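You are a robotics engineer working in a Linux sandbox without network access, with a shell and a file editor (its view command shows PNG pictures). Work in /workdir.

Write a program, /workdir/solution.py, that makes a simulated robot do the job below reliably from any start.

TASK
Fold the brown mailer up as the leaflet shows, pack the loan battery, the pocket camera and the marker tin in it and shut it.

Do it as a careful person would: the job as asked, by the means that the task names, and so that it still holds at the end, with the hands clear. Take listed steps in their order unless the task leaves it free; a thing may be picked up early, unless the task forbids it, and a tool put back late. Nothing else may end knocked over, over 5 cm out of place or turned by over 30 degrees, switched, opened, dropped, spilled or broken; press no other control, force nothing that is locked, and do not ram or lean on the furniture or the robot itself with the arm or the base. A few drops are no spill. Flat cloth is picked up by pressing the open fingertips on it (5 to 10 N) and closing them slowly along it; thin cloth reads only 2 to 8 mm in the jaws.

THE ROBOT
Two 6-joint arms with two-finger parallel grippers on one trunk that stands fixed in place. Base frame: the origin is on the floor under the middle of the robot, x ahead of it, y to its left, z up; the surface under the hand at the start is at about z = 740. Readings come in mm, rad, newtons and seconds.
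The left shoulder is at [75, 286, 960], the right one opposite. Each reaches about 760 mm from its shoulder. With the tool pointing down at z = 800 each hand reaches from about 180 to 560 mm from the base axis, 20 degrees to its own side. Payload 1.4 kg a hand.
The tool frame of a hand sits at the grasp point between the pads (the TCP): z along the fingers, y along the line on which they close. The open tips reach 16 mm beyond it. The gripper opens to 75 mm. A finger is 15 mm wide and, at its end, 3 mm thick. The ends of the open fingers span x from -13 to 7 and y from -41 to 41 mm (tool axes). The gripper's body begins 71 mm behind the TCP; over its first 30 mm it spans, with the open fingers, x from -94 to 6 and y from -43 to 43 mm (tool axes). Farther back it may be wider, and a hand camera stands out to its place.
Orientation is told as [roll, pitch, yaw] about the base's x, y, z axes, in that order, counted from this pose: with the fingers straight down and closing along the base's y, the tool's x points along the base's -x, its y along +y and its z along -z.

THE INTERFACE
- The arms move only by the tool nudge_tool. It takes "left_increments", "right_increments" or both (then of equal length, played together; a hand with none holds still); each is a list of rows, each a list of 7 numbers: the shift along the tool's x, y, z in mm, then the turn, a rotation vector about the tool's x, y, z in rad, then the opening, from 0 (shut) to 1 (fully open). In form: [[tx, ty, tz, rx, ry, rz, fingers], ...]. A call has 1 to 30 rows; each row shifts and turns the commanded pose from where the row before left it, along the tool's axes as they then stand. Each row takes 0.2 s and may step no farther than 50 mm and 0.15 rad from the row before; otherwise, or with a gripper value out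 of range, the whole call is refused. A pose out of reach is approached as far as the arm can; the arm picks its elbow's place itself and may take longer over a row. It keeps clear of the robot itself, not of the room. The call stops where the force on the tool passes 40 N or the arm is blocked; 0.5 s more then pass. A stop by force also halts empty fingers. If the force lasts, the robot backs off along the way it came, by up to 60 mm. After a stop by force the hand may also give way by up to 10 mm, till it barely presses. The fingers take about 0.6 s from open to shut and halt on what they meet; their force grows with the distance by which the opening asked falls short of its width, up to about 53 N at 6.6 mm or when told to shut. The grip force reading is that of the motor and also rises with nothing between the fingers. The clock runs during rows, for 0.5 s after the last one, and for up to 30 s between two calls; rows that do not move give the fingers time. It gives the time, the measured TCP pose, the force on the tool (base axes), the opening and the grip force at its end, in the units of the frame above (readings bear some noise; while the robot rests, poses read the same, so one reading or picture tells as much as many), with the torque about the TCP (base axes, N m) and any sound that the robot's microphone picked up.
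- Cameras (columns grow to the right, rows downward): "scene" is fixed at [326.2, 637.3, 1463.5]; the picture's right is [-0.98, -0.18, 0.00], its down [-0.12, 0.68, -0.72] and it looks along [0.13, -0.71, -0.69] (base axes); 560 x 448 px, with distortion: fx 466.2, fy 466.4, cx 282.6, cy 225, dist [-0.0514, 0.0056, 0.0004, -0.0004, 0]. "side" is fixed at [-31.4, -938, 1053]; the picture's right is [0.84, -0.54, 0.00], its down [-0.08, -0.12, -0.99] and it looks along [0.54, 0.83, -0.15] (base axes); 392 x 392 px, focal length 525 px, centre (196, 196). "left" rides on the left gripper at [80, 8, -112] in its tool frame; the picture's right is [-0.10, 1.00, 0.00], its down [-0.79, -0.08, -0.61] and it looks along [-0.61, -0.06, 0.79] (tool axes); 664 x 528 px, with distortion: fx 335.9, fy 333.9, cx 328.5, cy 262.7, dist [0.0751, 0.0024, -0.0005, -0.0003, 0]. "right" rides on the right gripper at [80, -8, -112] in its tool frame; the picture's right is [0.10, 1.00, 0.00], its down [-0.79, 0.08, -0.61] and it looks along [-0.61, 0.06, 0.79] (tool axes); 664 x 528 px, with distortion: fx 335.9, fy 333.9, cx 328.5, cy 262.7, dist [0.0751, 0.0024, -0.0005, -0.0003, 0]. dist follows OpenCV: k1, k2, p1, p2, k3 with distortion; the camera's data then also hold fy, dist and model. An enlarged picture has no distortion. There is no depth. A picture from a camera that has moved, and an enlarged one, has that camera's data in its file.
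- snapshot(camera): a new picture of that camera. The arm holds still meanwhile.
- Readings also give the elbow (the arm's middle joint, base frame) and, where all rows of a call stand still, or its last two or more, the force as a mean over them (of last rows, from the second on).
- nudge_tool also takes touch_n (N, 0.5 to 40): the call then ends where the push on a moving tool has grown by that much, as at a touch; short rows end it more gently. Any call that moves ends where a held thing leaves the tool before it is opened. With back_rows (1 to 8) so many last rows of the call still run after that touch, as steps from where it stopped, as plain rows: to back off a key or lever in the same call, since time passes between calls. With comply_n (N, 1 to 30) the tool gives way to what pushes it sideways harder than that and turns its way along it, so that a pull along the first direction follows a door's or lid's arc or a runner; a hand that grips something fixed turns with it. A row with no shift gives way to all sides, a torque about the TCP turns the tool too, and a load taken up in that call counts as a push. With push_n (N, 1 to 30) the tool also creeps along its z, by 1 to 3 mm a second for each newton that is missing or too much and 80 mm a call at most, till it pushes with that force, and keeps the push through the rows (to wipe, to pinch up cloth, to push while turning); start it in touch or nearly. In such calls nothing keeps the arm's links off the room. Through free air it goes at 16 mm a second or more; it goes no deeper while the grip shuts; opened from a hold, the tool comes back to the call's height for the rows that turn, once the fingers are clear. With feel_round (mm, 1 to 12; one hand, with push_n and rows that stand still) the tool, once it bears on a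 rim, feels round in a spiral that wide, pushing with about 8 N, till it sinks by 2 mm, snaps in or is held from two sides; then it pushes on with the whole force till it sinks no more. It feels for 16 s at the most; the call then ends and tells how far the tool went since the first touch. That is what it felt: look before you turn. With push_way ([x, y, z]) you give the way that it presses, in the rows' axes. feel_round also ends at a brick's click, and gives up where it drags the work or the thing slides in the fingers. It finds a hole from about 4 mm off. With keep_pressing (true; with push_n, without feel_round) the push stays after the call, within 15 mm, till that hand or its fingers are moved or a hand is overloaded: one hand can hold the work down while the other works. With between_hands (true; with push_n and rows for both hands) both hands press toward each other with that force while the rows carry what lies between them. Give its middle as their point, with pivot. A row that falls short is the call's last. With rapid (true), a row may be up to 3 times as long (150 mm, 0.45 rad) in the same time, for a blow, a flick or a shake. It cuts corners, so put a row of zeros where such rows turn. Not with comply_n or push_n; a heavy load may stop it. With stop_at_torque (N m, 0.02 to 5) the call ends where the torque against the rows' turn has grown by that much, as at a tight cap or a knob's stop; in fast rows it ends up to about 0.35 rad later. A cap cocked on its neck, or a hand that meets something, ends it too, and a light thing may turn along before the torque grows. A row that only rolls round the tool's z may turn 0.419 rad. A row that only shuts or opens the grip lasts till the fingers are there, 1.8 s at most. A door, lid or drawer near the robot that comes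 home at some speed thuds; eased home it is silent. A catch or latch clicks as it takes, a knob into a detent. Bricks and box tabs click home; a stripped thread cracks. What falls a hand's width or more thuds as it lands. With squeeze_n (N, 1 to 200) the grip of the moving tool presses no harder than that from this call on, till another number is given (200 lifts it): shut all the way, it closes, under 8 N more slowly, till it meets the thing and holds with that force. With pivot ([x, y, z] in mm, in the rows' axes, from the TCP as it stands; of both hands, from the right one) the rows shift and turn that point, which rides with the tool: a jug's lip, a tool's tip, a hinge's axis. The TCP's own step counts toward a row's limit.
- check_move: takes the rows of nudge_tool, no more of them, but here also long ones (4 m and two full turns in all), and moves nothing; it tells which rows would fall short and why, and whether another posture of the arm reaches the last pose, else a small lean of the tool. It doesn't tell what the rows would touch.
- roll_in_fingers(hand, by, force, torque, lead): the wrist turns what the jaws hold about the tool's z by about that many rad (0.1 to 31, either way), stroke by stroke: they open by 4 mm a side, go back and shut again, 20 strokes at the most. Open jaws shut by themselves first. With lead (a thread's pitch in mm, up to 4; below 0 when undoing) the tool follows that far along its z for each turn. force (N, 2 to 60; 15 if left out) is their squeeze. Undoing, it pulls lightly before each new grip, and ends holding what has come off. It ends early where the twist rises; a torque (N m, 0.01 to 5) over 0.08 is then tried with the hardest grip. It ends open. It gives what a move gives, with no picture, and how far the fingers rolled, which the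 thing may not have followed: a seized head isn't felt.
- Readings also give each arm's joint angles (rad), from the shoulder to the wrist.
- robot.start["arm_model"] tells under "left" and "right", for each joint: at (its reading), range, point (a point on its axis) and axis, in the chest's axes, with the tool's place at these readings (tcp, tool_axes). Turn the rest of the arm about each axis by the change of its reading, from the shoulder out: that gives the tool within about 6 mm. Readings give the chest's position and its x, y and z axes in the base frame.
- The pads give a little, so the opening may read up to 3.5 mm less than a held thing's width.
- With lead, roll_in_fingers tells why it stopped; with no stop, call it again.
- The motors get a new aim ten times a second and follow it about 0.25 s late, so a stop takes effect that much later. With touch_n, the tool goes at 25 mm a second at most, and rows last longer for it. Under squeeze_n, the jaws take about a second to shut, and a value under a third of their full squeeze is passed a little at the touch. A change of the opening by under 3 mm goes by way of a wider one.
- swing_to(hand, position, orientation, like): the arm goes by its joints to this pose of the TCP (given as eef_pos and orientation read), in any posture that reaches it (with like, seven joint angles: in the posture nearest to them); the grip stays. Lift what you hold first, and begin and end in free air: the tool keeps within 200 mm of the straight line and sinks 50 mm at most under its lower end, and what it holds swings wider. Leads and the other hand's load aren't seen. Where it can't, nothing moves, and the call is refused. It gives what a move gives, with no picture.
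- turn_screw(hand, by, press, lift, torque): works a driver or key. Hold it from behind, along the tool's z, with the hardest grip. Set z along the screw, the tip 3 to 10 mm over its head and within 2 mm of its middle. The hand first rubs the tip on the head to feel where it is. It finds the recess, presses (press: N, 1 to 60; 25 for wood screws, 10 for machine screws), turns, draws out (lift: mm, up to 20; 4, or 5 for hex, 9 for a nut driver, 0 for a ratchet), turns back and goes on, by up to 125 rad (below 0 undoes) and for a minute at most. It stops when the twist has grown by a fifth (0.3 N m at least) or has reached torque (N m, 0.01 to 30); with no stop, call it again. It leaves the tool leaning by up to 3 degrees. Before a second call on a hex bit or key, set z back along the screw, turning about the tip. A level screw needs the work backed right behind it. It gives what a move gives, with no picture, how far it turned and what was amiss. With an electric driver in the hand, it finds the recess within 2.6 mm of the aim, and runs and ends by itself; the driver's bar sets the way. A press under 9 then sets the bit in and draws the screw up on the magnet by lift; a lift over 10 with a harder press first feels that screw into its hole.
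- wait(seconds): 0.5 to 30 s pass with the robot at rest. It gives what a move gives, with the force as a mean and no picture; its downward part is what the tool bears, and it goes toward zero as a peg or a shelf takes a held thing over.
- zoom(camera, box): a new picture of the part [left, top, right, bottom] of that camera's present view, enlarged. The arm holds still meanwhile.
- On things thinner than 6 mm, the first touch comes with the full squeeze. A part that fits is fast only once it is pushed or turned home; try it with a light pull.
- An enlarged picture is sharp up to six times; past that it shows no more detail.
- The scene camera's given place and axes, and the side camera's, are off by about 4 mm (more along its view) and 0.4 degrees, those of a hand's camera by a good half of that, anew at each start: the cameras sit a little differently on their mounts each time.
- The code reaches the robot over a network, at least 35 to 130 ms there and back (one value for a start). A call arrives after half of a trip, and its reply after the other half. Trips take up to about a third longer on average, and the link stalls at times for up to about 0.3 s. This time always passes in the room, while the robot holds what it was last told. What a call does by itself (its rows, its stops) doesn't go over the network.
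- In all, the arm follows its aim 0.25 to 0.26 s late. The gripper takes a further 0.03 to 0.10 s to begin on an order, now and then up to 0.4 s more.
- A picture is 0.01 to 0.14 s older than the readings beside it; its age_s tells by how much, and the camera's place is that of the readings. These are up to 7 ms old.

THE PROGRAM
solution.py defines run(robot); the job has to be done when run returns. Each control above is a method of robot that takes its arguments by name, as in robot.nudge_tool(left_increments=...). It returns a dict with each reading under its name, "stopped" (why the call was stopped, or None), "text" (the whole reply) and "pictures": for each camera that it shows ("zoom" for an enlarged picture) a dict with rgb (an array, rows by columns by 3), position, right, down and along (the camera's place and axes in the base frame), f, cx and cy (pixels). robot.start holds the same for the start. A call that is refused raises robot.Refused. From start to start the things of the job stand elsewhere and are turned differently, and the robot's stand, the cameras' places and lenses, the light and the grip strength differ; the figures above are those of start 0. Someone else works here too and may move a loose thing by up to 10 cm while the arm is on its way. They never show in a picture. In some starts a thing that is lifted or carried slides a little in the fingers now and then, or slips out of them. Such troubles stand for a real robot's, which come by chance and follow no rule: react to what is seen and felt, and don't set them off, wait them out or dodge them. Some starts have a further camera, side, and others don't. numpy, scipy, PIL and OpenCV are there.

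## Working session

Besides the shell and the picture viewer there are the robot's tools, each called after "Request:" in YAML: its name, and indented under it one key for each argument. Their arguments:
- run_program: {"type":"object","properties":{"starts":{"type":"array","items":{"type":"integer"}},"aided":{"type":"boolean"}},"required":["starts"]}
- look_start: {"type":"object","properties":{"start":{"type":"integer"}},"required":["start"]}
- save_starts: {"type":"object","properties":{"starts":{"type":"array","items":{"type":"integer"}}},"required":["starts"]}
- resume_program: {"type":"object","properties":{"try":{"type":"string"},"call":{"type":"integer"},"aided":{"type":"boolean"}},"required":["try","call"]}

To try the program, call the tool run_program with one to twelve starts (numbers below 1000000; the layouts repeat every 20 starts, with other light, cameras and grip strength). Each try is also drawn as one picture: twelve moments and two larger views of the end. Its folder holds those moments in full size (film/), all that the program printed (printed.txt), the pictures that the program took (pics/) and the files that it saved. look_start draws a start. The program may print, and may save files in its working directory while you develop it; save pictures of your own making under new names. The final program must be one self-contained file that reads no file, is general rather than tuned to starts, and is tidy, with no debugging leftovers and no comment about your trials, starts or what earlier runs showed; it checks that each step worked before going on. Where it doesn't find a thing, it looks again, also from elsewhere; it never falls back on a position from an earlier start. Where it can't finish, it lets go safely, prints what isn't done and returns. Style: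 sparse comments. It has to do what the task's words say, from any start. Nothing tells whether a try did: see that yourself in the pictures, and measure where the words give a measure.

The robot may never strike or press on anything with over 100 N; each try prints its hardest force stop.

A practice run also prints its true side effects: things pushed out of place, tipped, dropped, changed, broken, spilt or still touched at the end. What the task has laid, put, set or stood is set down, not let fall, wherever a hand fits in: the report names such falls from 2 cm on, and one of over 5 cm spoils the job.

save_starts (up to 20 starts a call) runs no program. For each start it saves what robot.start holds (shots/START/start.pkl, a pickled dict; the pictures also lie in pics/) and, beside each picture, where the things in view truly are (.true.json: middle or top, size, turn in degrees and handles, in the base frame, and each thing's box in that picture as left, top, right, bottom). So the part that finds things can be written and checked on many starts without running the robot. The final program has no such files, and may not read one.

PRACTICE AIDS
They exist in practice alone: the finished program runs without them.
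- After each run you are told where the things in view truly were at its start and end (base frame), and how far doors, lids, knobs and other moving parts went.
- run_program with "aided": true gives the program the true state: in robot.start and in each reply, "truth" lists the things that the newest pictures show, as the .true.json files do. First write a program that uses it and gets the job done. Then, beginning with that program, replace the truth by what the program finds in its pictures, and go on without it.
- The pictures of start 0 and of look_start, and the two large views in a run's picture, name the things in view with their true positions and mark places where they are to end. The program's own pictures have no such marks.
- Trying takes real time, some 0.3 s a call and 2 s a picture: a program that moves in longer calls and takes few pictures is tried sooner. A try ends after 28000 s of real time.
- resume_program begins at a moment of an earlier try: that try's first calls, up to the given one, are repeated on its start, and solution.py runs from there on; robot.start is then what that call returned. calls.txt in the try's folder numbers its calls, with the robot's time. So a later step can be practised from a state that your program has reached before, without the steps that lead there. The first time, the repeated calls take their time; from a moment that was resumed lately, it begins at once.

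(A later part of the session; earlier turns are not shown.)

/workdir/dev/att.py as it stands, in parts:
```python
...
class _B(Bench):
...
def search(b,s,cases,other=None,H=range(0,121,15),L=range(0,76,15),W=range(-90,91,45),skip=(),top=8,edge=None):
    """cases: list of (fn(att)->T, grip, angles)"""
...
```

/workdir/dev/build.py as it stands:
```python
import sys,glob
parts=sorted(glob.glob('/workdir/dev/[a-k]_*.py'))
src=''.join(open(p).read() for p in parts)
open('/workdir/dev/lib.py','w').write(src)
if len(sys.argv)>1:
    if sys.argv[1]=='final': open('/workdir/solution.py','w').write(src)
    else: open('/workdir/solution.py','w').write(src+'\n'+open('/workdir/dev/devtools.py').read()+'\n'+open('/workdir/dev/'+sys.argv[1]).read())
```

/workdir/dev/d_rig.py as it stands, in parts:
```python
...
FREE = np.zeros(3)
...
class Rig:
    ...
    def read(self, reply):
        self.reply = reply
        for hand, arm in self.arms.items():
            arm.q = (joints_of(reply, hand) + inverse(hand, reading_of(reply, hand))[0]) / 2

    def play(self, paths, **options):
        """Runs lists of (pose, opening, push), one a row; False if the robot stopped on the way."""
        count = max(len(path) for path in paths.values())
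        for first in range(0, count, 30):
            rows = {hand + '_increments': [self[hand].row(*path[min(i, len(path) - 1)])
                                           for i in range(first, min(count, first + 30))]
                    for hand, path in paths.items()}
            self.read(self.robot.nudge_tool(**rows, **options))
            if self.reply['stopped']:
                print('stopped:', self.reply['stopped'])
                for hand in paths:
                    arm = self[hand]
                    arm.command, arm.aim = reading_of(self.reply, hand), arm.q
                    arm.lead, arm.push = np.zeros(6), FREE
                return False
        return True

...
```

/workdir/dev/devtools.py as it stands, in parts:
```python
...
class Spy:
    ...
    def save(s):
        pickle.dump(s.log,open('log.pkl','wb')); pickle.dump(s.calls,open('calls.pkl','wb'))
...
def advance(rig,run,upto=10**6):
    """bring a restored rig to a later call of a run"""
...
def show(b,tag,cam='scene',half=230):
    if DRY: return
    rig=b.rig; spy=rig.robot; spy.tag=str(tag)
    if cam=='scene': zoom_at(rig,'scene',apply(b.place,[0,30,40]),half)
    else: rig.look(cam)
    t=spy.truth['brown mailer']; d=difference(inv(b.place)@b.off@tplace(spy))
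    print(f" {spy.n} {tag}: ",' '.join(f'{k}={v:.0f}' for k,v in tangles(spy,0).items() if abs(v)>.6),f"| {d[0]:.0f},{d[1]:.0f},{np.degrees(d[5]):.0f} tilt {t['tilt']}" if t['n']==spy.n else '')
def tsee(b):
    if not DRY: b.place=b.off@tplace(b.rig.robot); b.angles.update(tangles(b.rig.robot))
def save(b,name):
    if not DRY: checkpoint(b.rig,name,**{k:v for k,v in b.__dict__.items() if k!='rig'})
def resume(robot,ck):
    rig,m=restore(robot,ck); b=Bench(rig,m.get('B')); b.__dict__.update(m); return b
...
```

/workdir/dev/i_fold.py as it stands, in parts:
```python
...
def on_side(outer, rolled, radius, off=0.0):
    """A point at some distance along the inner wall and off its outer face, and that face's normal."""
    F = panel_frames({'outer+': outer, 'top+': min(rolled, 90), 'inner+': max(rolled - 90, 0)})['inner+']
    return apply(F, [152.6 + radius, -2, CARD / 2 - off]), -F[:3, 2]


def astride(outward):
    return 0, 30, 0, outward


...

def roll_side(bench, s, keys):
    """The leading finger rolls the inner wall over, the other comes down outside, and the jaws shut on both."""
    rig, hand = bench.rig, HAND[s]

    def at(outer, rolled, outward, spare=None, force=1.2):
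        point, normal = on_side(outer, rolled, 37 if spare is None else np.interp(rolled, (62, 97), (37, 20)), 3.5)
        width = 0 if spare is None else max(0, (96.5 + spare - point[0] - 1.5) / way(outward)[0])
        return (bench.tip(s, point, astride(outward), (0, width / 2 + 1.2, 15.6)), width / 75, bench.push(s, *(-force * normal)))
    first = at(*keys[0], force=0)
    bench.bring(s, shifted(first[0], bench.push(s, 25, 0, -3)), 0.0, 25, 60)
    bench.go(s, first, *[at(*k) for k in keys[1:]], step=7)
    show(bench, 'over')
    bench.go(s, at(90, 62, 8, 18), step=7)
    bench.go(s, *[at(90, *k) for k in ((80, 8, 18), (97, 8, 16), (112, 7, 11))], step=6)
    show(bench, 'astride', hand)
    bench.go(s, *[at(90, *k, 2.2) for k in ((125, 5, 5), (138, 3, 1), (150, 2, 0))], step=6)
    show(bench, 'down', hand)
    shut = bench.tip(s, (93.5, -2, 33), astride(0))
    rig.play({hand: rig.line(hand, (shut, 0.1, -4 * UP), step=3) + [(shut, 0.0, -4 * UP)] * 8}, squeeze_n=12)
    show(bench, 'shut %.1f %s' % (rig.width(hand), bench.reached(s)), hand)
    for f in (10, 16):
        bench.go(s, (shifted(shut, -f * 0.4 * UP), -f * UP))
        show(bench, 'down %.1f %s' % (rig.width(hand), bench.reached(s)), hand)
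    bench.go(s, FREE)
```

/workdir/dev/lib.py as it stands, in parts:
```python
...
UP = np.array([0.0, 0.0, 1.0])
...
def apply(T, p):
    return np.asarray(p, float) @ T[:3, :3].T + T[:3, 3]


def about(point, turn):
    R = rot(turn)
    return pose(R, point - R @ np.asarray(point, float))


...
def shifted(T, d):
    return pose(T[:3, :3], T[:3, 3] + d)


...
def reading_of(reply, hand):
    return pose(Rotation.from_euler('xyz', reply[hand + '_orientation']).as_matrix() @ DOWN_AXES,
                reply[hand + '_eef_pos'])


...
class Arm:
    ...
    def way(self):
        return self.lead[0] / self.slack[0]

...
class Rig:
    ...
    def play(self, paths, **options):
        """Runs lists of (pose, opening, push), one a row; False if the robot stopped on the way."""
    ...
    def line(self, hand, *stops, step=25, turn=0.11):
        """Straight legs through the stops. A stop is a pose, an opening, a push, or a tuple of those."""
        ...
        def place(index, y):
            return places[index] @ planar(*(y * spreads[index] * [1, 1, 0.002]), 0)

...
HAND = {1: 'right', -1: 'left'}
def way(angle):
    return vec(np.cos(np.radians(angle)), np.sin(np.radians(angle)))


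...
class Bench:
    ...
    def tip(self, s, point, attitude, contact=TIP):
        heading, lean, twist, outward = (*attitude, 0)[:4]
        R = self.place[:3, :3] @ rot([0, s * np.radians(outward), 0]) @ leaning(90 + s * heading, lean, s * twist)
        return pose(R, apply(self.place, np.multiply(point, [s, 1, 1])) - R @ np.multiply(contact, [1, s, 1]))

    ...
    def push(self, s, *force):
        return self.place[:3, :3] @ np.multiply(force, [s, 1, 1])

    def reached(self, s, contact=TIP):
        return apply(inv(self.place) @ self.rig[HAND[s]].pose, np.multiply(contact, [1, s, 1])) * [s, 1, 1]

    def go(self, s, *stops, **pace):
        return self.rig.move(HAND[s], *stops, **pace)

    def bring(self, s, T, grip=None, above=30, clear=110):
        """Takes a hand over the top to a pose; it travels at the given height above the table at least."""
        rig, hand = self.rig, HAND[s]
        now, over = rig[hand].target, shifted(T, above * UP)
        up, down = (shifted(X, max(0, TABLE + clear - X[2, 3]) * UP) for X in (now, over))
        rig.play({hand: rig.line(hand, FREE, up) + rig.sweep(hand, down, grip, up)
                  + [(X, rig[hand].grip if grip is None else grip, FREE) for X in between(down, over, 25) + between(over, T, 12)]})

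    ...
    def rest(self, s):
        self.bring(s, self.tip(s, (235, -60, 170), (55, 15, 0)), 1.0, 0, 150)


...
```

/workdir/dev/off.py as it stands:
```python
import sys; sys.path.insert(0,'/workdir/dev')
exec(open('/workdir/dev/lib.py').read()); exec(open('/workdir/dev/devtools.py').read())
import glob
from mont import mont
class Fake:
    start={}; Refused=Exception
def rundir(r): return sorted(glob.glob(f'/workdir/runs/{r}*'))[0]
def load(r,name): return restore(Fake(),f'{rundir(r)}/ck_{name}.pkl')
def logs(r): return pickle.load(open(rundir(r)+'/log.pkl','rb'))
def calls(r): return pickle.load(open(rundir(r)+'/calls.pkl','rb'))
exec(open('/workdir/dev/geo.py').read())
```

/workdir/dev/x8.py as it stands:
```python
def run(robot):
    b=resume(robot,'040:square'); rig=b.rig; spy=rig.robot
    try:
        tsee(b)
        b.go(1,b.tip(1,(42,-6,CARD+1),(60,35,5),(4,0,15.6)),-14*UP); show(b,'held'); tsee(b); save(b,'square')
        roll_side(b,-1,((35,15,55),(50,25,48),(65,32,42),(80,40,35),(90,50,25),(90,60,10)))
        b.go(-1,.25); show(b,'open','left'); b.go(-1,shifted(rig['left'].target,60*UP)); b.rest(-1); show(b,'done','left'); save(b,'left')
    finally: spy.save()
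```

View /workdir/pics/m.png

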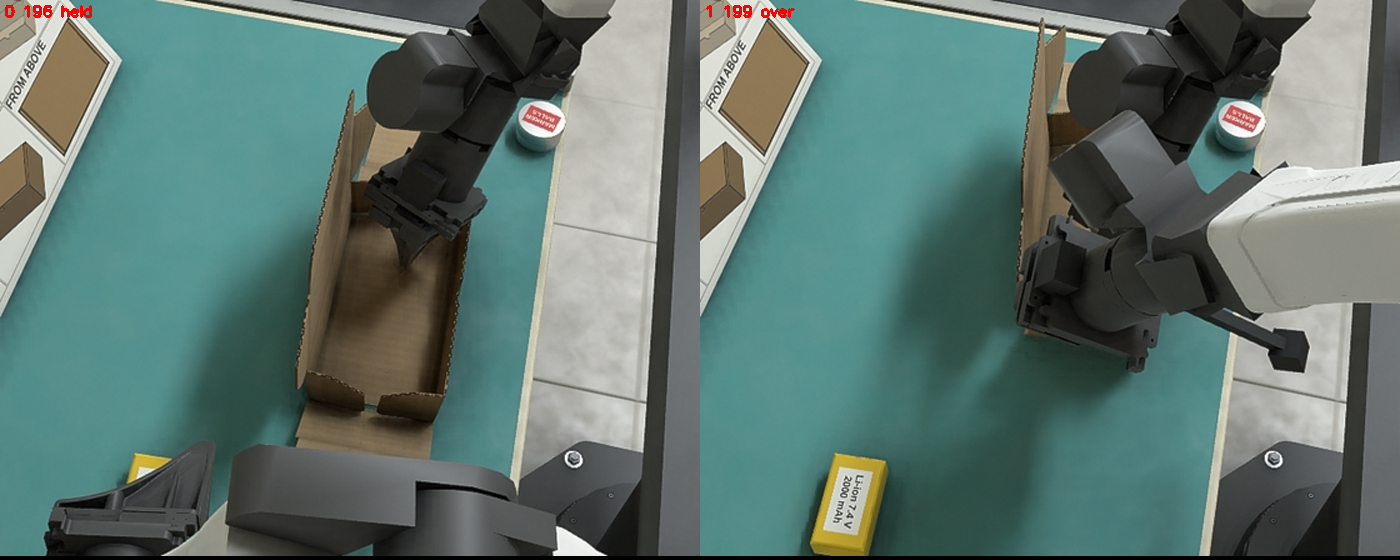

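```bash
cd /workdir/dev; python3 - <<'E'
s=open('d_rig.py').read()
s=s.replace("""                for hand in paths:
                    arm = self[hand]
                    arm.command""","""                for hand, arm in self.arms.items():
                    arm.command""")
open('d_rig.py','w').write(s)
s=open('x8.py').read()
s=s.replace("        tsee(b)\n","        tsee(b); arm=rig['right']; arm.command,arm.aim,arm.lead,arm.push=reading_of(rig.reply,'right'),arm.q,np.zeros(6),FREE\n",1)
open('x8.py','w').write(s)
E
python3 build.py x8.py
```

```text
(no output)
```

Request:
resume_program:
  try: "040_start7"
  call: 194
  aided: true

```text
start 7: the program ran to its end; ended at 446 s after 22 calls; force stops 0; side effects: kit box is still touched; picture: runs/042_start7/film.png
truly, at the start (base frame, mm): brown mailer middle [395.0, -2.0, 741.0], turned -111.0 degrees; loan battery middle [515.0, 233.0, 753.0], turned 94.0 degrees; brown mailer inside top [398.0, -3.0, 742.0], turned -111.0 degrees; pocket camera middle [550.0, -244.0, 754.0], turned 24.0 degrees; marker tin middle [474.0, -214.0, 752.0], turned -76.0 degrees; marker block middle [359.0, -495.0, 752.0], turned 82.0 degrees; brown mailer front wall middle [323.0, 26.0, 741.0], turned to 0.0 degrees (shut 90.0, open 0.0); brown mailer left front ear middle [366.0, 133.0, 741.0], turned to -0.0 degrees (shut 90.0, open 0.0); marker block middle [359.0, -595.0, 752.0], turned 6.0 degrees; brown mailer right front ear middle [283.0, -82.0, 741.0], turned to -0.0 degrees (shut 90.0, open 0.0); marker block middle [414.0, -395.0, 752.0], turned 96.0 degrees; brown mailer left outer wall middle [439.0, 112.0, 741.0], turned to -0.0 degrees (shut 90.0, open 0.0); brown mailer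 left wall top middle [449.0, 138.0, 741.0], turned to -0.0 degrees (shut 90.0, open 0.0); brown mailer left inner wall middle [459.0, 164.0, 741.0], turned to 0.0 degrees (shut 90.0, open 0.0); marker block middle [359.0, -695.0, 752.0], turned -6.0 degrees; brown mailer right outer wall middle [350.0, -115.0, 741.0], turned to -0.0 degrees (shut 90.0, open 0.0)
truly, at the end (base frame, mm): brown mailer middle [373.0, 19.0, 741.0], turned -88.0 degrees; loan battery middle [515.0, 233.0, 753.0], turned 94.0 degrees; pocket camera middle [270.0, -287.0, 754.0], turned 81.0 degrees; marker tin middle [271.0, -206.0, 752.0], turned -16.0 degrees; brown mailer right front ear middle [345.0, -76.0, 767.0], turned to 87.3 degrees (shut 90.0, open 0.0); brown mailer right back ear middle [408.0, -77.0, 767.0], turned to 79.6 degrees (shut 90.0, open 0.0); brown mailer front wall middle [320.0, 18.0, 767.0], turned to 84.8 degrees (shut 90.0, open 0.0); brown mailer right outer wall middle [377.0, -103.0, 741.0], turned to 0.8 degrees (shut 90.0, open 0.0); brown mailer back wall middle [427.0, 21.0, 767.0], turned to 85.3 degrees (shut 90.0, open 0.0); brown mailer right wall top middle [378.0, -131.0, 742.0], turned to 1.1 degrees (shut 90.0, open 0.0); brown mailer right lid wing middle [427.0, -85.0, 844.0], turned to 19.1 degrees (shut 90.0, open 0.0); brown mailer lid middle [430.0, 21.0, 843.0], turned to 3.6 degrees (shut 90.0, open 0.0); brown mailer right inner wall middle [379.0, -159.0, 743.0], turned to 0.3 degrees (shut 90.0, open 0.0); brown mailer left front ear middle [339.0, 114.0, 767.0], turned to 84.4 degrees (shut 90.0, open 0.0); brown mailer left back ear middle [402.0, 116.0, 767.0], turned to 84.1 degrees (shut 90.0, open 0.0); brown mailer left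 outer wall middle [370.0, 131.0, 761.0], turned to 51.3 degrees (shut 90.0, open 0.0)
truly, parts that move: brown mailer front wall turns from 90 (shut) to 0 (open) degrees: 0 at the start, 0 to 84.9 on the way, 84.8 at the end; brown mailer left front ear turns from 90 (shut) to 0 (open) degrees: -0 at the start, -0 to 93.7 on the way, 84.4 at the end; brown mailer right front ear turns from 90 (shut) to 0 (open) degrees: -0 at the start, -0 to 87.3 on the way, 87.3 at the end; brown mailer left outer wall turns from 90 (shut) to 0 (open) degrees: -0 at the start, -0 to 90.7 on the way, 51.3 at the end; brown mailer left wall top turns from 90 (shut) to 0 (open) degrees: -0 at the start, -0 to 95.7 on the way, 63.2 at the end; brown mailer left inner wall turns from 90 (shut) to 0 (open) degrees: 0 at the start, 0 to 11.5 on the way, 3.3 at the end; brown mailer right outer wall turns from 90 (shut) to 0 (open) degrees: -0 at the start, -0 to 0.8 on the way, 0.8 at the end; brown mailer right back ear turns from 90 (shut) to 0 (open) degrees: 79.6 at the start, 79.6 to 79.6 on the way, 79.6 at the end
 196 held:  front=85 back=87 lid=4 front ear+=87 back ear+=80 outer+=1 top+=1 wing+=19 top-=19 wing-=1 | 0,0,0 tilt 0
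CK square 196 t 421.0
 199 over:  front=84 back=86 front ear+=87 back ear+=80 outer+=1 front ear-=90 back ear-=90 outer-=90 top-=46 inner-=11 wing-=1 | 0,0,0 tilt 0
 202 astride:  front=84 back=86 front ear+=87 back ear+=80 outer+=1 front ear-=87 back ear-=87 outer-=74 top-=90 inner-=12 wing-=1 | 0,0,0 tilt 0
 204 down:  front=84 back=86 front ear+=87 back ear+=80 outer+=1 front ear-=94 back ear-=89 outer-=86 top-=90 inner-=11 wing-=1 | 0,0,0 tilt 0
 206 shut 0.0 [90.7 12.8 55.3]:  front=85 back=85 front ear+=87 back ear+=80 outer+=1 front ear-=92 back ear-=92 outer-=91 top-=94 inner-=2 wing-=1 | 0,0,0 tilt 0
 208 down 0.0 [92.6 12.1 52.5]:  front=85 back=85 front ear+=87 back ear+=80 outer+=1 front ear-=92 back ear-=93 outer-=91 top-=94 inner-=2 wing-=1 | 0,0,0 tilt 0
 210 down 0.0 [94.1  8.8 48.6]:  front=85 back=85 front ear+=87 back ear+=80 outer+=1 front ear-=92 back ear-=93 outer-=91 top-=94 inner-=2 wing-=1 | 0,0,0 tilt 0
 213 open:  front=85 back=85 front ear+=87 back ear+=80 outer+=1 front ear-=89 back ear-=89 outer-=85 top-=96 inner-=2 wing-=1 | 0,0,0 tilt 0
 216 done:  front=85 back=85 lid=4 front ear+=87 back ear+=80 outer+=1 top+=1 wing+=19 front ear-=84 back ear-=84 | 0,0,0 tilt 0
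CK left 216 t 445.6
```

```bash
cd /workdir/dev; python3 - <<'E'
s=open('i_fold.py').read()
i=s.index('def roll_side')
s=s[:i]+'''def roll_side(bench, s, keys):
    """The leading finger rolls the inner wall over, the other comes down outside, and the jaws shut on both."""
    rig, hand = bench.rig, HAND[s]

    def at(outer, rolled, outward, spare=None, force=1.2):
        point, normal = on_side(outer, rolled, 36, 1.5 if spare else 3.5)
        width = 0 if spare is None else max(0, (96.5 + spare - point[0]) / way(outward)[0])
        return (bench.tip(s, point, astride(outward), (0, width / 2 + 1.2, 15.6)), width / 75,
                bench.push(s, *(-force * normal - [0.4, 0, 0])))
    first = at(*keys[0], force=0)
    bench.bring(s, shifted(first[0], bench.push(s, 25, 0, -3)), 0.0, 25, 60)
    bench.go(s, first, *[at(*k) for k in keys[1:]], step=7)
    show(bench, 'over')
    bench.go(s, at(90, 62, 8, 16), step=7)
    bench.go(s, *[at(90, *k, 1.8) for k in ((75, 8, 16), (90, 8, 15), (105, 7, 14), (120, 6, 12))], step=6)
    show(bench, 'astride', hand)
    bench.go(s, *[at(90, *k, 1.8) for k in ((133, 5, 9), (146, 3, 6), (158, 2, 4))], step=6)
    show(bench, 'down', hand)
    shut = bench.tip(s, (93.5, -2, 18), astride(0))
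    rig.play({hand: rig.line(hand, (shut, 0.12, -1 * UP), step=3) + [(shut, 0.0, -1 * UP)] * 8}, squeeze_n=12)
    show(bench, 'shut %.1f %s' % (rig.width(hand), bench.reached(s)), hand)
    for f in (10,):
        bench.go(s, (shifted(shut, -f * 0.2 * UP), -f * UP))
        show(bench, 'down %.1f %s' % (rig.width(hand), bench.reached(s)), hand)
    bench.go(s, FREE)
'''
open('i_fold.py','w').write(s)
E
cat > x8.py <<'E'
def run(robot):
    b=resume(robot,'042:square'); rig=b.rig; spy=rig.robot
    try:
        roll_side(b,-1,((35,15,55),(50,25,48),(65,32,42),(80,40,35),(90,50,25),(90,60,10)))
        b.go(-1,.25); show(b,'open','left'); b.go(-1,shifted(rig['left'].target,60*UP)); b.rest(-1); show(b,'done','left'); save(b,'left')
    finally: spy.save()
E
python3 build.py x8.py
```

```text
(no output)
```

Request:
resume_program:
  try: "042_start7"
  call: 196
  aided: true

```text
start 7: the program ran to its end; ended at 446 s after 18 calls; force stops 0; side effects: kit box is still touched; picture: runs/043_start7/film.png
truly, at the start (base frame, mm): brown mailer middle [395.0, -2.0, 741.0], turned -111.0 degrees; loan battery middle [515.0, 233.0, 753.0], turned 94.0 degrees; brown mailer inside top [398.0, -3.0, 742.0], turned -111.0 degrees; pocket camera middle [550.0, -244.0, 754.0], turned 24.0 degrees; marker tin middle [474.0, -214.0, 752.0], turned -76.0 degrees; marker block middle [359.0, -495.0, 752.0], turned 82.0 degrees; brown mailer front wall middle [323.0, 26.0, 741.0], turned to 0.0 degrees (shut 90.0, open 0.0); brown mailer left front ear middle [366.0, 133.0, 741.0], turned to -0.0 degrees (shut 90.0, open 0.0); marker block middle [359.0, -595.0, 752.0], turned 6.0 degrees; brown mailer right front ear middle [283.0, -82.0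, 741.0], turned to -0.0 degrees (shut 90.0, open 0.0); marker block middle [414.0, -395.0, 752.0], turned 96.0 degrees; brown mailer left outer wall middle [439.0, 112.0, 741.0], turned to -0.0 degrees (shut 90.0, open 0.0); brown mailer left wall top middle [449.0, 138.0, 741.0], turned to -0.0 degrees (shut 90.0, open 0.0); brown mailer left inner wall middle [459.0, 164.0, 741.0], turned to 0.0 degrees (shut 90.0, open 0.0); marker block middle [359.0, -695.0, 752.0], turned -6.0 degrees; brown mailer right outer wall middle [350.0, -115.0, 741.0], turned to -0.0 degrees (shut 90.0, open 0.0)
truly, at the end (base frame, mm): brown mailer middle [373.0, 20.0, 741.0], turned -88.0 degrees; loan battery middle [515.0, 233.0, 753.0], turned 94.0 degrees; pocket camera middle [270.0, -287.0, 754.0], turned 81.0 degrees; marker tin middle [271.0, -206.0, 752.0], turned -16.0 degrees; brown mailer right front ear middle [345.0, -75.0, 767.0], turned to 87.2 degrees (shut 90.0, open 0.0); brown mailer right back ear middle [408.0, -76.0, 767.0], turned to 79.5 degrees (shut 90.0, open 0.0); brown mailer front wall middle [320.0, 19.0, 767.0], turned to 85.0 degrees (shut 90.0, open 0.0); brown mailer right outer wall middle [377.0, -102.0, 741.0], turned to 0.8 degrees (shut 90.0, open 0.0); brown mailer back wall middle [426.0, 22.0, 767.0], turned to 85.5 degrees (shut 90.0, open 0.0); brown mailer right wall top middle [378.0, -130.0, 742.0], turned to 1.0 degrees (shut 90.0, open 0.0); brown mailer right lid wing middle [426.0, -83.0, 844.0], turned to 19.1 degrees (shut 90.0, open 0.0); brown mailer lid middle [429.0, 22.0, 843.0], turned to 3.6 degrees (shut 90.0, open 0.0); brown mailer right inner wall middle [379.0, -157.0, 743.0], turned to 0.3 degrees (shut 90.0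, open 0.0); brown mailer left front ear middle [339.0, 115.0, 767.0], turned to 84.4 degrees (shut 90.0, open 0.0); brown mailer left back ear middle [401.0, 117.0, 767.0], turned to 84.1 degrees (shut 90.0, open 0.0); brown mailer left outer wall middle [369.0, 133.0, 761.0], turned to 50.5 degrees (shut 90.0, open 0.0)
truly, parts that move: brown mailer front wall turns from 90 (shut) to 0 (open) degrees: 0 at the start, 0 to 85.2 on the way, 85 at the end; brown mailer left front ear turns from 90 (shut) to 0 (open) degrees: -0 at the start, -0 to 90 on the way, 84.4 at the end; brown mailer right front ear turns from 90 (shut) to 0 (open) degrees: -0 at the start, -0 to 87.3 on the way, 87.2 at the end; brown mailer left outer wall turns from 90 (shut) to 0 (open) degrees: -0 at the start, -0 to 90.5 on the way, 50.5 at the end; brown mailer left wall top turns from 90 (shut) to 0 (open) degrees: -0 at the start, -0 to 97.7 on the way, 53.3 at the end; brown mailer left inner wall turns from 90 (shut) to 0 (open) degrees: 0 at the start, 0 to 74 on the way, 40.5 at the end; brown mailer right outer wall turns from 90 (shut) to 0 (open) degrees: -0 at the start, -0 to 0.9 on the way, 0.8 at the end; brown mailer right back ear turns from 90 (shut) to 0 (open) degrees: 79.6 at the start, 79.5 to 79.6 on the way, 79.5 at the end
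 199 over:  front=84 back=86 front ear+=87 back ear+=80 outer+=1 front ear-=90 back ear-=90 outer-=90 top-=47 inner-=11 wing-=1 | 0,0,0 tilt 0
 202 astride:  front=84 back=86 front ear+=87 back ear+=80 outer+=1 front ear-=89 back ear-=89 outer-=87 top-=82 inner-=41 wing-=1 | 0,0,0 tilt 0
 204 down:  front=85 back=86 front ear+=87 back ear+=80 outer+=1 front ear-=89 back ear-=89 outer-=89 top-=98 inner-=66 wing-=1 | 0,0,0 tilt 0
 206 shut 15.0 [90.1 -1.8 20.9]:  front=85 back=86 front ear+=87 back ear+=80 outer+=1 front ear-=89 back ear-=89 outer-=89 top-=94 inner-=71 wing-=1 | -1,0,0 tilt 0
 208 down 14.9 [90.2 -3.6 19.8]:  front=85 back=86 front ear+=87 back ear+=80 outer+=1 front ear-=89 back ear-=89 outer-=89 top-=93 inner-=72 wing-=1 | -1,0,0 tilt 0
 211 open:  front=85 back=86 front ear+=87 back ear+=80 outer+=1 front ear-=89 back ear-=89 outer-=89 top-=93 inner-=72 wing-=1 | -1,0,0 tilt 0
 214 done:  front=85 back=86 lid=4 front ear+=87 back ear+=80 outer+=1 top+=1 wing+=19 front ear-=84 back ear-=84 | -1,0,0 tilt 0
CK left 214 t 446.0
```

```bash
cd /workdir/dev; cat > x8.py <<'E'
def run(robot):
    b=resume(robot,'042:square'); rig=b.rig; spy=rig.robot; advance(rig,'043',206)
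    try:
        s=-1; hand='left'
        shut=b.tip(s,(92.5,-2,20),astride(0))
        for sq,f in ((25,0),(53,0),(53,5),(53,-8)):
            rig.play({hand:[(shut,0.,f*UP)]*8},squeeze_n=sq); show(b,'sq %d %d w %.1f %s'%(sq,f,rig.width(hand),b.reached(s)),hand)
        b.go(-1,FREE)
        b.go(-1,.25); show(b,'open','left'); b.go(-1,shifted(rig['left'].target,60*UP)); b.rest(-1); show(b,'done'); save(b,'left')
    finally: spy.save()
E
python3 build.py x8.py
```

```text
(no output)
```

Request:
resume_program:
  try: "043_start7"
  call: 206
  aided: true

```text
start 7: the program ran to its end; ended at 453 s after 14 calls; force stops 0; side effects: kit box is still touched; picture: runs/044_start7/film.png
truly, at the start (base frame, mm): brown mailer middle [395.0, -2.0, 741.0], turned -111.0 degrees; loan battery middle [515.0, 233.0, 753.0], turned 94.0 degrees; brown mailer inside top [398.0, -3.0, 742.0], turned -111.0 degrees; pocket camera middle [550.0, -244.0, 754.0], turned 24.0 degrees; marker tin middle [474.0, -214.0, 752.0], turned -76.0 degrees; marker block middle [359.0, -495.0, 752.0], turned 82.0 degrees; brown mailer front wall middle [323.0, 26.0, 741.0], turned to 0.0 degrees (shut 90.0, open 0.0); brown mailer left front ear middle [366.0, 133.0, 741.0], turned to -0.0 degrees (shut 90.0, open 0.0); marker block middle [359.0, -595.0, 752.0], turned 6.0 degrees; brown mailer right front ear middle [283.0, -82.0, 741.0], turned to -0.0 degrees (shut 90.0, open 0.0); marker block middle [414.0, -395.0, 752.0], turned 96.0 degrees; brown mailer left outer wall middle [439.0, 112.0, 741.0], turned to -0.0 degrees (shut 90.0, open 0.0); brown mailer left wall top middle [449.0, 138.0, 741.0], turned to -0.0 degrees (shut 90.0, open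 0.0); brown mailer left inner wall middle [459.0, 164.0, 741.0], turned to 0.0 degrees (shut 90.0, open 0.0); marker block middle [359.0, -695.0, 752.0], turned -6.0 degrees; brown mailer right outer wall middle [350.0, -115.0, 741.0], turned to -0.0 degrees (shut 90.0, open 0.0)
truly, at the end (base frame, mm): brown mailer middle [373.0, 20.0, 741.0], turned -88.0 degrees; loan battery middle [515.0, 233.0, 753.0], turned 94.0 degrees; pocket camera middle [270.0, -287.0, 754.0], turned 81.0 degrees; marker tin middle [271.0, -206.0, 752.0], turned -16.0 degrees; brown mailer right front ear middle [345.0, -75.0, 767.0], turned to 87.2 degrees (shut 90.0, open 0.0); brown mailer right back ear middle [408.0, -76.0, 767.0], turned to 79.5 degrees (shut 90.0, open 0.0); brown mailer front wall middle [320.0, 19.0, 767.0], turned to 85.0 degrees (shut 90.0, open 0.0); brown mailer right outer wall middle [377.0, -101.0, 741.0], turned to 0.9 degrees (shut 90.0, open 0.0); brown mailer back wall middle [426.0, 22.0, 767.0], turned to 85.4 degrees (shut 90.0, open 0.0); brown mailer right wall top middle [378.0, -130.0, 742.0], turned to 1.0 degrees (shut 90.0, open 0.0); brown mailer right lid wing middle [427.0, -83.0, 844.0], turned to 19.1 degrees (shut 90.0, open 0.0); brown mailer lid middle [429.0, 22.0, 843.0], turned to 3.6 degrees (shut 90.0, open 0.0); brown mailer right inner wall middle [379.0, -157.0, 743.0], turned to 0.3 degrees (shut 90.0, open 0.0); brown mailer left front ear middle [339.0, 115.0, 767.0], turned to 84.4 degrees (shut 90.0, open 0.0); brown mailer left back ear middle [401.0, 117.0, 767.0], turned to 84.1 degrees (shut 90.0, open 0.0); brown mailer left inner wall middle [370.0, 123.0, 793.0], turned to 62.4 degrees (shut 90.0, open 0.0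)
truly, parts that move: brown mailer front wall turns from 90 (shut) to 0 (open) degrees: 0 at the start, 0 to 85.2 on the way, 85 at the end; brown mailer left front ear turns from 90 (shut) to 0 (open) degrees: -0 at the start, -0 to 90 on the way, 84.4 at the end; brown mailer right front ear turns from 90 (shut) to 0 (open) degrees: -0 at the start, -0 to 87.3 on the way, 87.2 at the end; brown mailer left outer wall turns from 90 (shut) to 0 (open) degrees: -0 at the start, -0 to 90.5 on the way, 51.3 at the end; brown mailer left wall top turns from 90 (shut) to 0 (open) degrees: -0 at the start, -0 to 97.7 on the way, 51.6 at the end; brown mailer left inner wall turns from 90 (shut) to 0 (open) degrees: 0 at the start, 0 to 108.3 on the way, 62.4 at the end; brown mailer right outer wall turns from 90 (shut) to 0 (open) degrees: -0 at the start, -0 to 0.9 on the way, 0.9 at the end; brown mailer right back ear turns from 90 (shut) to 0 (open) degrees: 79.6 at the start, 79.5 to 79.6 on the way, 79.5 at the end
advanced to 206
 208 sq 25 0 w 5.7 [94.1 -1.6 22.1]:  front=85 back=86 front ear+=87 back ear+=80 outer+=1 front ear-=90 back ear-=90 outer-=90 top-=72 inner-=108 wing-=1 | -1,0,0 tilt 0
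 210 sq 53 0 w 5.5 [94.  -1.8 22. ]:  front=85 back=86 front ear+=87 back ear+=80 outer+=1 front ear-=89 back ear-=90 outer-=90 top-=72 inner-=108 wing-=1 | -1,0,0 tilt 0
 212 sq 53 5 w 5.5 [93.9 -0.8 22.6]:  front=85 back=86 front ear+=87 back ear+=80 outer+=1 front ear-=90 back ear-=90 outer-=90 top-=72 inner-=108 wing-=1 | -1,0,0 tilt 0
 214 sq 53 -8 w 5.5 [93.7 -3.2 21.2]:  front=85 back=86 front ear+=87 back ear+=80 outer+=1 front ear-=90 back ear-=90 outer-=90 top-=72 inner-=108 wing-=1 | -1,0,0 tilt 0
 217 open:  front=85 back=86 front ear+=87 back ear+=80 outer+=1 front ear-=89 back ear-=89 outer-=89 top-=72 inner-=98 wing-=1 | -1,0,0 tilt 0
 220 done:  front=85 back=85 lid=4 front ear+=87 back ear+=80 outer+=1 top+=1 wing+=19 front ear-=84 back ear-=84 | -1,0,0 tilt 0
CK left 220 t 453.1
```

```bash
cd /workdir/dev; cat > x8.py <<'E'
def run(robot):
    b=resume(robot,'042:square'); rig=b.rig; spy=rig.robot; advance(rig,'043',206); advance(rig,'044',208)
    try:
        s=-1; hand='left'
        shut=b.tip(s,(93.5,-2,20),astride(0))
        for sq,f in ((8,0),(8,-10),(8,-16),(8,-22)):
            rig.play({hand:[(shut,0.,f*UP)]*6},squeeze_n=sq); show(b,'sq %d %d w %.1f %s'%(sq,f,rig.width(hand),b.reached(s)),hand)
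        b.go(-1,FREE)
        b.go(-1,.25); show(b,'open','left'); b.go(-1,shifted(rig['left'].target,60*UP)); b.rest(-1); show(b,'done'); save(b,'left')
    finally: spy.save()
E
python3 build.py x8.py
cat > s1.py <<'E'
exec(open('att.py').read())
b=_B()
A={'back':85,'front':85,'lid':4,'wing+':18,'outer-':90,'top-':72,'inner-':108}
for k in('front ear+','front ear-','back ear+','back ear-'): A[k]=88
for v,z,l in ((-12,22,30),(-4,22,42)):
  oth=(b.tip(-1,(93.5,v,z),(0,l,0,0)),.08)
  for p in((-93.5,26,57),(-93.5,36,57)):
    print(v,z,l,p)
    search(b,1,[(lambda att:b.tip(1,p,att,(4,0,15.6)),0,A)],oth,H=range(50,96,15),L=(45,55,65,75),W=range(-90,91,45),skip=('top-','inner-','outer-','base','front ear-','back ear-'),top=3)
E
timeout 500 python3 s1.py
```

```text
-12 22 30 (-93.5, 26, 57)
(50, 75, -90) 0 r:lid=0(finger) arms=3(tip/finger) r:back=7(finger) tips [[-91, 29, 57]]
(50, 65, -90) 0 r:lid=-0(finger) arms=1(finger/finger) r:back=11(finger) tips [[-91, 29, 57]]
(50, 55, -90) -1 r:lid=-1(finger) arms=-1(finger/finger) r:tuck=3(body) tips [[-91, 29, 57]]
-12 22 30 (-93.5, 36, 57)
(50, 75, -45) -1 r:lid=-1(body) arms=0(body/body) r:table=1(cam) tips [[-92, 39, 60]]
(50, 75, -90) -1 r:lid=-1(body) r:back=-0(finger) arms=7(cam/cam) tips [[-91, 39, 57]]
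(95, 55, -45) -1 r:lid=-1(finger) r:wing-=-1(tip) r:tuck=-1(motor) tips [[-95, 39, 59]]
-4 22 42 (-93.5, 26, 57)
(50, 75, -90) 0 r:lid=0(finger) arms=2(cam/cam) r:back=7(finger) tips [[-91, 29, 57]]
(50, 75, -45) 0 arms=-0(finger/finger) r:lid=1(body) r:table=1(cam) tips [[-92, 29, 60]]
(50, 65, -90) 0 r:lid=-0(finger) arms=1(body/body) r:back=11(finger) tips [[-91, 29, 57]]
-4 22 42 (-93.5, 36, 57)
(50, 75, -90) -1 r:lid=-1(body) r:back=-0(finger) arms=7(cam/stick) tips [[-91, 39, 57]]
(95, 55, -45) -1 r:lid=-1(finger) r:wing-=-1(tip) r:tuck=-1(motor) tips [[-95, 39, 59]]
(95, 65, -90) -1 r:lid=-1(body2) r:wing-=-0(tip) r:tuck=-0(j4) tips [[-94, 40, 57]]
```

Request:
resume_program:
  try: "044_start7"
  call: 208
  aided: true

```text
start 7: the program ran to its end; ended at 454 s after 14 calls; force stops 0; side effects: kit box is still touched; picture: runs/045_start7/film.png
truly, at the start (base frame, mm): brown mailer middle [395.0, -2.0, 741.0], turned -111.0 degrees; loan battery middle [515.0, 233.0, 753.0], turned 94.0 degrees; brown mailer inside top [398.0, -3.0, 742.0], turned -111.0 degrees; pocket camera middle [550.0, -244.0, 754.0], turned 24.0 degrees; marker tin middle [474.0, -214.0, 752.0], turned -76.0 degrees; marker block middle [359.0, -495.0, 752.0], turned 82.0 degrees; brown mailer front wall middle [323.0, 26.0, 741.0], turned to 0.0 degrees (shut 90.0, open 0.0); brown mailer left front ear middle [366.0, 133.0, 741.0], turned to -0.0 degrees (shut 90.0, open 0.0); marker block middle [359.0, -595.0, 752.0], turned 6.0 degrees; brown mailer right front ear middle [283.0, -82.0, 741.0], turned to -0.0 degrees (shut 90.0, open 0.0); marker block middle [414.0, -395.0, 752.0], turned 96.0 degrees; brown mailer left outer wall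 middle [439.0, 112.0, 741.0], turned to -0.0 degrees (shut 90.0, open 0.0); brown mailer left wall top middle [449.0, 138.0, 741.0], turned to -0.0 degrees (shut 90.0, open 0.0); brown mailer left inner wall middle [459.0, 164.0, 741.0], turned to 0.0 degrees (shut 90.0, open 0.0); marker block middle [359.0, -695.0, 752.0], turned -6.0 degrees; brown mailer right outer wall middle [350.0, -115.0, 741.0], turned to -0.0 degrees (shut 90.0, open 0.0)
truly, at the end (base frame, mm): brown mailer middle [373.0, 20.0, 741.0], turned -88.0 degrees; loan battery middle [515.0, 233.0, 753.0], turned 94.0 degrees; brown mailer inside top [377.0, 20.0, 742.0], turned -88.0 degrees; pocket camera middle [270.0, -287.0, 754.0], turned 81.0 degrees; marker tin middle [271.0, -206.0, 752.0], turned -16.0 degrees; brown mailer right front ear middle [345.0, -75.0, 767.0], turned to 87.2 degrees (shut 90.0, open 0.0); brown mailer right back ear middle [408.0, -76.0, 767.0], turned to 79.5 degrees (shut 90.0, open 0.0); brown mailer front wall middle [320.0, 18.0, 767.0], turned to 85.0 degrees (shut 90.0, open 0.0); brown mailer right outer wall middle [377.0, -102.0, 741.0], turned to 0.8 degrees (shut 90.0, open 0.0); brown mailer back wall middle [426.0, 22.0, 767.0], turned to 85.5 degrees (shut 90.0, open 0.0); brown mailer right wall top middle [378.0, -130.0, 742.0], turned to 1.0 degrees (shut 90.0, open 0.0); brown mailer right lid wing middle [426.0, -84.0, 844.0], turned to 19.1 degrees (shut 90.0, open 0.0); brown mailer lid middle [429.0, 22.0, 843.0], turned to 3.6 degrees (shut 90.0, open 0.0); brown mailer right inner wall middle [379.0, -158.0, 743.0], turned to 0.3 degrees (shut 90.0, open 0.0); brown mailer left inner wall middle [370.0, 111.0, 768.0], turned to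 91.5 degrees (shut 90.0, open 0.0); brown mailer left front ear middle [339.0, 113.0, 767.0], turned to 89.4 degrees (shut 90.0, open 0.0)
truly, parts that move: brown mailer front wall turns from 90 (shut) to 0 (open) degrees: 0 at the start, 0 to 85.2 on the way, 85 at the end; brown mailer left front ear turns from 90 (shut) to 0 (open) degrees: -0 at the start, -0 to 89.5 on the way, 89.4 at the end; brown mailer right front ear turns from 90 (shut) to 0 (open) degrees: -0 at the start, -0 to 87.2 on the way, 87.2 at the end; brown mailer left outer wall turns from 90 (shut) to 0 (open) degrees: -0 at the start, -0 to 89.8 on the way, 89.4 at the end; brown mailer left wall top turns from 90 (shut) to 0 (open) degrees: -0 at the start, -0 to 94.1 on the way, 87.7 at the end; brown mailer left inner wall turns from 90 (shut) to 0 (open) degrees: 0 at the start, 0 to 108.2 on the way, 91.5 at the end; brown mailer right outer wall turns from 90 (shut) to 0 (open) degrees: -0 at the start, -0 to 0.9 on the way, 0.8 at the end; brown mailer left back ear turns from 90 (shut) to 0 (open) degrees: 89.4 at the start, 89.4 to 89.5 on the way, 89.4 at the end
advanced to 206
advanced to 208
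 210 sq 8 0 w 6.4 [94.2 -1.8 22. ]:  front=85 back=86 front ear+=87 back ear+=80 outer+=1 front ear-=90 back ear-=90 outer-=90 top-=72 inner-=108 wing-=1 | -1,0,0 tilt 0
 212 sq 8 -10 w 6.4 [94.8 -3.5 20.4]:  front=85 back=86 front ear+=87 back ear+=80 outer+=1 front ear-=89 back ear-=89 outer-=90 top-=77 inner-=103 wing-=1 | -1,0,0 tilt 0
   TEXT 213 ['heard: click']
   SOUND 213 [('heard', 'click')]
 214 sq 8 -16 w 6.3 [94.6 -6.1 16.6]:  front=85 back=86 front ear+=87 back ear+=80 outer+=1 front ear-=89 back ear-=89 outer-=90 top-=90 inner-=91 wing-=1 | -1,0,0 tilt 0
 216 sq 8 -22 w 6.6 [94.8 -7.1 13.5]:  front=85 back=86 front ear+=87 back ear+=80 outer+=1 top+=1 front ear-=89 back ear-=89 outer-=90 top-=90 inner-=91 | -1,0,0 tilt 0
 219 open:  front=85 back=86 front ear+=87 back ear+=80 outer+=1 front ear-=89 back ear-=89 outer-=89 top-=88 inner-=91 wing-=1 | -1,0,0 tilt 0
 222 done:  front=85 back=86 lid=4 front ear+=87 back ear+=80 outer+=1 top+=1 wing+=19 front ear-=89 inner-=92 | -1,0,0 tilt 0
CK left 222 t 453.7
```

```bash
cd /workdir/dev; python3 - <<'E'
s=open('i_fold.py').read()
i=s.index('def roll_side')
s=s[:i]+'''def roll_side(bench, s, keys):
    """The leading finger rolls the inner wall over, the other comes down outside, and the jaws shut on both."""
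    rig, hand = bench.rig, HAND[s]
    bench.go(s, *[rolling(bench, s, *k) for k in keys], step=7)
    show(bench, 'over')
    bench.go(s, rolling(bench, s, 90, 62, 8, 16), step=7)
    bench.go(s, *[rolling(bench, s, 90, *k, 1.8) for k in ((75, 8, 16), (90, 8, 15), (105, 7, 14), (120, 6, 12))], step=6)
    show(bench, 'astride', hand)
    bench.go(s, *[rolling(bench, s, 90, *k, 1.8) for k in ((133, 5, 9), (146, 3, 6), (158, 2, 4))], step=6)
    show(bench, 'down', hand)
    shut = bench.tip(s, (93.5, -2, 21), astride(0))
    rig.play({hand: rig.line(hand, (shut, 0.12, FREE), step=3) + [(shut, 0.0, FREE)] * 8}, squeeze_n=30)
    show(bench, 'shut %.1f %s' % (rig.width(hand), bench.reached(s)), hand)
    rig.play({hand: [(shut, 0.0, -f * UP) for f in (0, 0, 0, 4, 8, 11, 14, 16, 18, 18)]}, squeeze_n=8)
    show(bench, 'down %.1f %s' % (rig.width(hand), bench.reached(s)), hand)
    bench.go(s, (bench.tip(s, (93.5, -2, bench.reached(s)[2]), astride(0)), FREE))


def rolling(bench, s, outer, rolled, outward, spare=None, force=1.2):
    point, normal = on_side(outer, rolled, 36, 1.5 if spare else 3.5)
    width = 0 if spare is None else max(0, (96.5 + spare - point[0]) / way(outward)[0])
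    return (bench.tip(s, point, astride(outward), (0, width / 2 + 1.2, 15.6)), width / 75,
            bench.push(s, *(-force * normal - [0.4, 0, 0])))
'''
open('i_fold.py','w').write(s)
E
cat > x8.py <<'E'
def run(robot):
    b=resume(robot,'042:square'); rig=b.rig; spy=rig.robot; advance(rig,'043',206); advance(rig,'044',208); advance(rig,'045',216)
    try:
        tsee(b); rig['left'].push=-22*UP
        flat=b.tip(-1,(94,-4,16),astride(0))
        rig.play({'left':rig.line('left',(flat,FREE))+[(flat,0.,FREE)]*3},squeeze_n=25)
        b.go(1,FREE,shifted(rig['right'].target,b.push(1,25,-8,50)),shifted(rig['right'].target,b.push(1,90,-12,80)),step=15)
        first=rolling(b,1,16,0,66,force=0)[0]
        b.bring(1,shifted(first,b.push(1,50,0,0)),0.,20,80)
        tilted=about(apply(b.place,[-96.5,0,0]),-b.place[:3,1]*np.radians(13))@flat
        b.go(-1,tilted,turn=.04); show(b,'tilted')
        b.go(1,first,step=12); show(b,'under')
        b.go(-1,flat,-8*UP,turn=.04); show(b,'flat'); tsee(b); save(b,'under')
        roll_side(b,1,((25,0,62),(37,0,56),(50,0,50),(65,2,43),(80,5,36),(90,15,30),(90,30,25),(90,45,18),(90,60,10)))
        b.go(1,.25); show(b,'open','right'); b.go(1,shifted(rig['right'].target,60*UP)); b.rest(1); show(b,'done'); save(b,'right')
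    finally: spy.save()
E
python3 build.py x8.py; python3 dry.py x8.py 6
```

```text
advanced to 206
advanced to 208
advanced to 216
0  9 l:inner-=3(body@0)
1  13 r:front=5(finger@0)
3  6 l:front ear-=-1(finger@0) l:inner-=-1(finger@5) l:top-=3(finger@5)
5  8 l:front ear-=-1(finger@4) l:top-=5(finger@0) l:inner-=-1(finger@0)
8 roll_side 8 r:wing+=2(finger@7)
9 roll_side 3 r:wing+=0(finger@0)
10 roll_side 10 r:wing+=-0(finger@2)
11 roll_side 10 r:wing+=-0(finger@0)
12 roll_side 5 r:wing+=-0(finger@4)
13  1 r:wing+=1(finger@0)
16 calls 38.800000000000004 s
```

Request:
resume_program:
  try: "045_start7"
  call: 216
  aided: true

```text
start 7: the program ran to its end; ended at 486 s after 26 calls; force stops 0; side effects: kit box left side is still touched; kit box left inner is still touched; picture: runs/046_start7/film.png
truly, at the start (base frame, mm): brown mailer middle [395.0, -2.0, 741.0], turned -111.0 degrees; loan battery middle [515.0, 233.0, 753.0], turned 94.0 degrees; brown mailer inside top [398.0, -3.0, 742.0], turned -111.0 degrees; pocket camera middle [550.0, -244.0, 754.0], turned 24.0 degrees; marker tin middle [474.0, -214.0, 752.0], turned -76.0 degrees; marker block middle [359.0, -495.0, 752.0], turned 82.0 degrees; brown mailer front wall middle [323.0, 26.0, 741.0], turned to 0.0 degrees (shut 90.0, open 0.0); brown mailer left front ear middle [366.0, 133.0, 741.0], turned to -0.0 degrees (shut 90.0, open 0.0); marker block middle [359.0, -595.0, 752.0], turned 6.0 degrees; brown mailer right front ear middle [283.0, -82.0, 741.0], turned to -0.0 degrees (shut 90.0, open 0.0); marker block middle [414.0, -395.0, 752.0], turned 96.0 degrees; brown mailer left outer wall middle [439.0, 112.0, 741.0], turned to -0.0 degrees (shut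 90.0, open 0.0); brown mailer left wall top middle [449.0, 138.0, 741.0], turned to -0.0 degrees (shut 90.0, open 0.0); brown mailer left inner wall middle [459.0, 164.0, 741.0], turned to 0.0 degrees (shut 90.0, open 0.0); marker block middle [359.0, -695.0, 752.0], turned -6.0 degrees; brown mailer right outer wall middle [350.0, -115.0, 741.0], turned to -0.0 degrees (shut 90.0, open 0.0)
truly, at the end (base frame, mm): brown mailer middle [373.0, 26.0, 741.0], turned -87.0 degrees; loan battery middle [515.0, 233.0, 753.0], turned 94.0 degrees; brown mailer inside top [377.0, 27.0, 742.0], turned -87.0 degrees; pocket camera middle [270.0, -287.0, 754.0], turned 81.0 degrees; marker tin middle [271.0, -206.0, 752.0], turned -16.0 degrees; brown mailer left inner wall middle [369.0, 118.0, 768.0], turned to 91.1 degrees (shut 90.0, open 0.0); brown mailer left outer wall middle [368.0, 122.0, 767.0], turned to 89.5 degrees (shut 90.0, open 0.0); brown mailer left front ear middle [337.0, 118.0, 767.0], turned to 89.4 degrees (shut 90.0, open 0.0); brown mailer left wall top middle [368.0, 120.0, 793.0], turned to 89.5 degrees (shut 90.0, open 0.0); brown mailer left back ear middle [400.0, 122.0, 768.0], turned to 89.4 degrees (shut 90.0, open 0.0); brown mailer front wall middle [320.0, 24.0, 767.0], turned to 85.0 degrees (shut 90.0, open 0.0); brown mailer left lid wing middle [429.0, 136.0, 844.0], turned to 1.1 degrees (shut 90.0, open 0.0); brown mailer back wall middle [427.0, 29.0, 767.0], turned to 83.8 degrees (shut 90.0, open 0.0); brown mailer lid middle [434.0, 30.0, 842.0], turned to 0.8 degrees (shut 90.0, open 0.0); brown mailer right inner wall middle [378.0, -64.0, 798.0], turned to 44.5 degrees (shut 90.0, open 0.0); brown mailer right front ear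 middle [347.0, -69.0, 767.0], turned to 87.4 degrees (shut 90.0, open 0.0)
truly, parts that move: brown mailer front wall turns from 90 (shut) to 0 (open) degrees: 0 at the start, 0 to 85.2 on the way, 85 at the end; brown mailer left front ear turns from 90 (shut) to 0 (open) degrees: -0 at the start, -0 to 90 on the way, 89.4 at the end; brown mailer right front ear turns from 90 (shut) to 0 (open) degrees: -0 at the start, -0 to 98.9 on the way, 87.4 at the end; brown mailer left outer wall turns from 90 (shut) to 0 (open) degrees: -0 at the start, -0 to 90.5 on the way, 89.5 at the end; brown mailer left wall top turns from 90 (shut) to 0 (open) degrees: -0 at the start, -0 to 94.1 on the way, 89.5 at the end; brown mailer left inner wall turns from 90 (shut) to 0 (open) degrees: 0 at the start, 0 to 108.2 on the way, 91.1 at the end; brown mailer right outer wall turns from 90 (shut) to 0 (open) degrees: -0 at the start, -0 to 91.1 on the way, 65.3 at the end; brown mailer left back ear turns from 90 (shut) to 0 (open) degrees: 89.4 at the start, 89.4 to 90 on the way, 89.4 at the end
advanced to 206
advanced to 208
advanced to 216
 221 tilted:  front=85 back=86 lid=4 top+=1 front ear-=89 back ear-=89 outer-=90 top-=90 inner-=91 wing-=1 | 1,9,-1 tilt 14
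 223 under:  front=85 back=86 outer+=1 top+=1 front ear-=89 back ear-=89 outer-=90 top-=90 inner-=91 wing-=1 | 1,9,-1 tilt 14
 225 flat:  front=85 back=86 outer+=10 top+=5 inner+=5 front ear-=90 back ear-=90 outer-=90 top-=90 inner-=91 wing-=1 | -5,-2,0 tilt 1
CK under 225 t 462.3
 227 over:  front ear+=95 back ear+=95 outer+=91 top+=12 inner+=6 wing+=129 front ear-=90 back ear-=90 outer-=90 top-=91 inner-=90 | -11,2,1 tilt 0
 230 astride:  front ear+=90 back ear+=90 outer+=90 top+=99 inner+=29 wing+=84 front ear-=90 back ear-=90 outer-=90 top-=90 inner-=90 | -9,2,1 tilt 0
 232 down:  front ear+=90 back ear+=90 outer+=90 top+=98 inner+=61 wing+=81 front ear-=90 back ear-=90 outer-=90 top-=90 inner-=91 | -7,3,1 tilt 0
 234 shut 12.7 [89.3  1.9 26. ]:  front ear+=90 back ear+=90 outer+=90 top+=89 inner+=76 wing+=77 front ear-=90 back ear-=90 outer-=90 top-=90 inner-=91 | -4,3,1 tilt 0
 236 down 13.0 [92.2 -0.3 24.3]:  front ear+=90 back ear+=90 outer+=90 top+=90 inner+=76 wing+=78 front ear-=90 back ear-=90 outer-=90 top-=90 inner-=91 | -4,3,1 tilt 0
 239 open:  front ear+=89 back ear+=89 outer+=89 top+=87 inner+=72 wing+=77 front ear-=90 back ear-=90 outer-=90 top-=90 inner-=91 | -4,3,1 tilt 0
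 242 done:  front=85 back=84 lid=1 front ear+=87 inner+=44 front ear-=89 back ear-=89 outer-=90 top-=90 inner-=91 wing-=1 | -1,2,1 tilt 0
CK right 242 t 486.4
```

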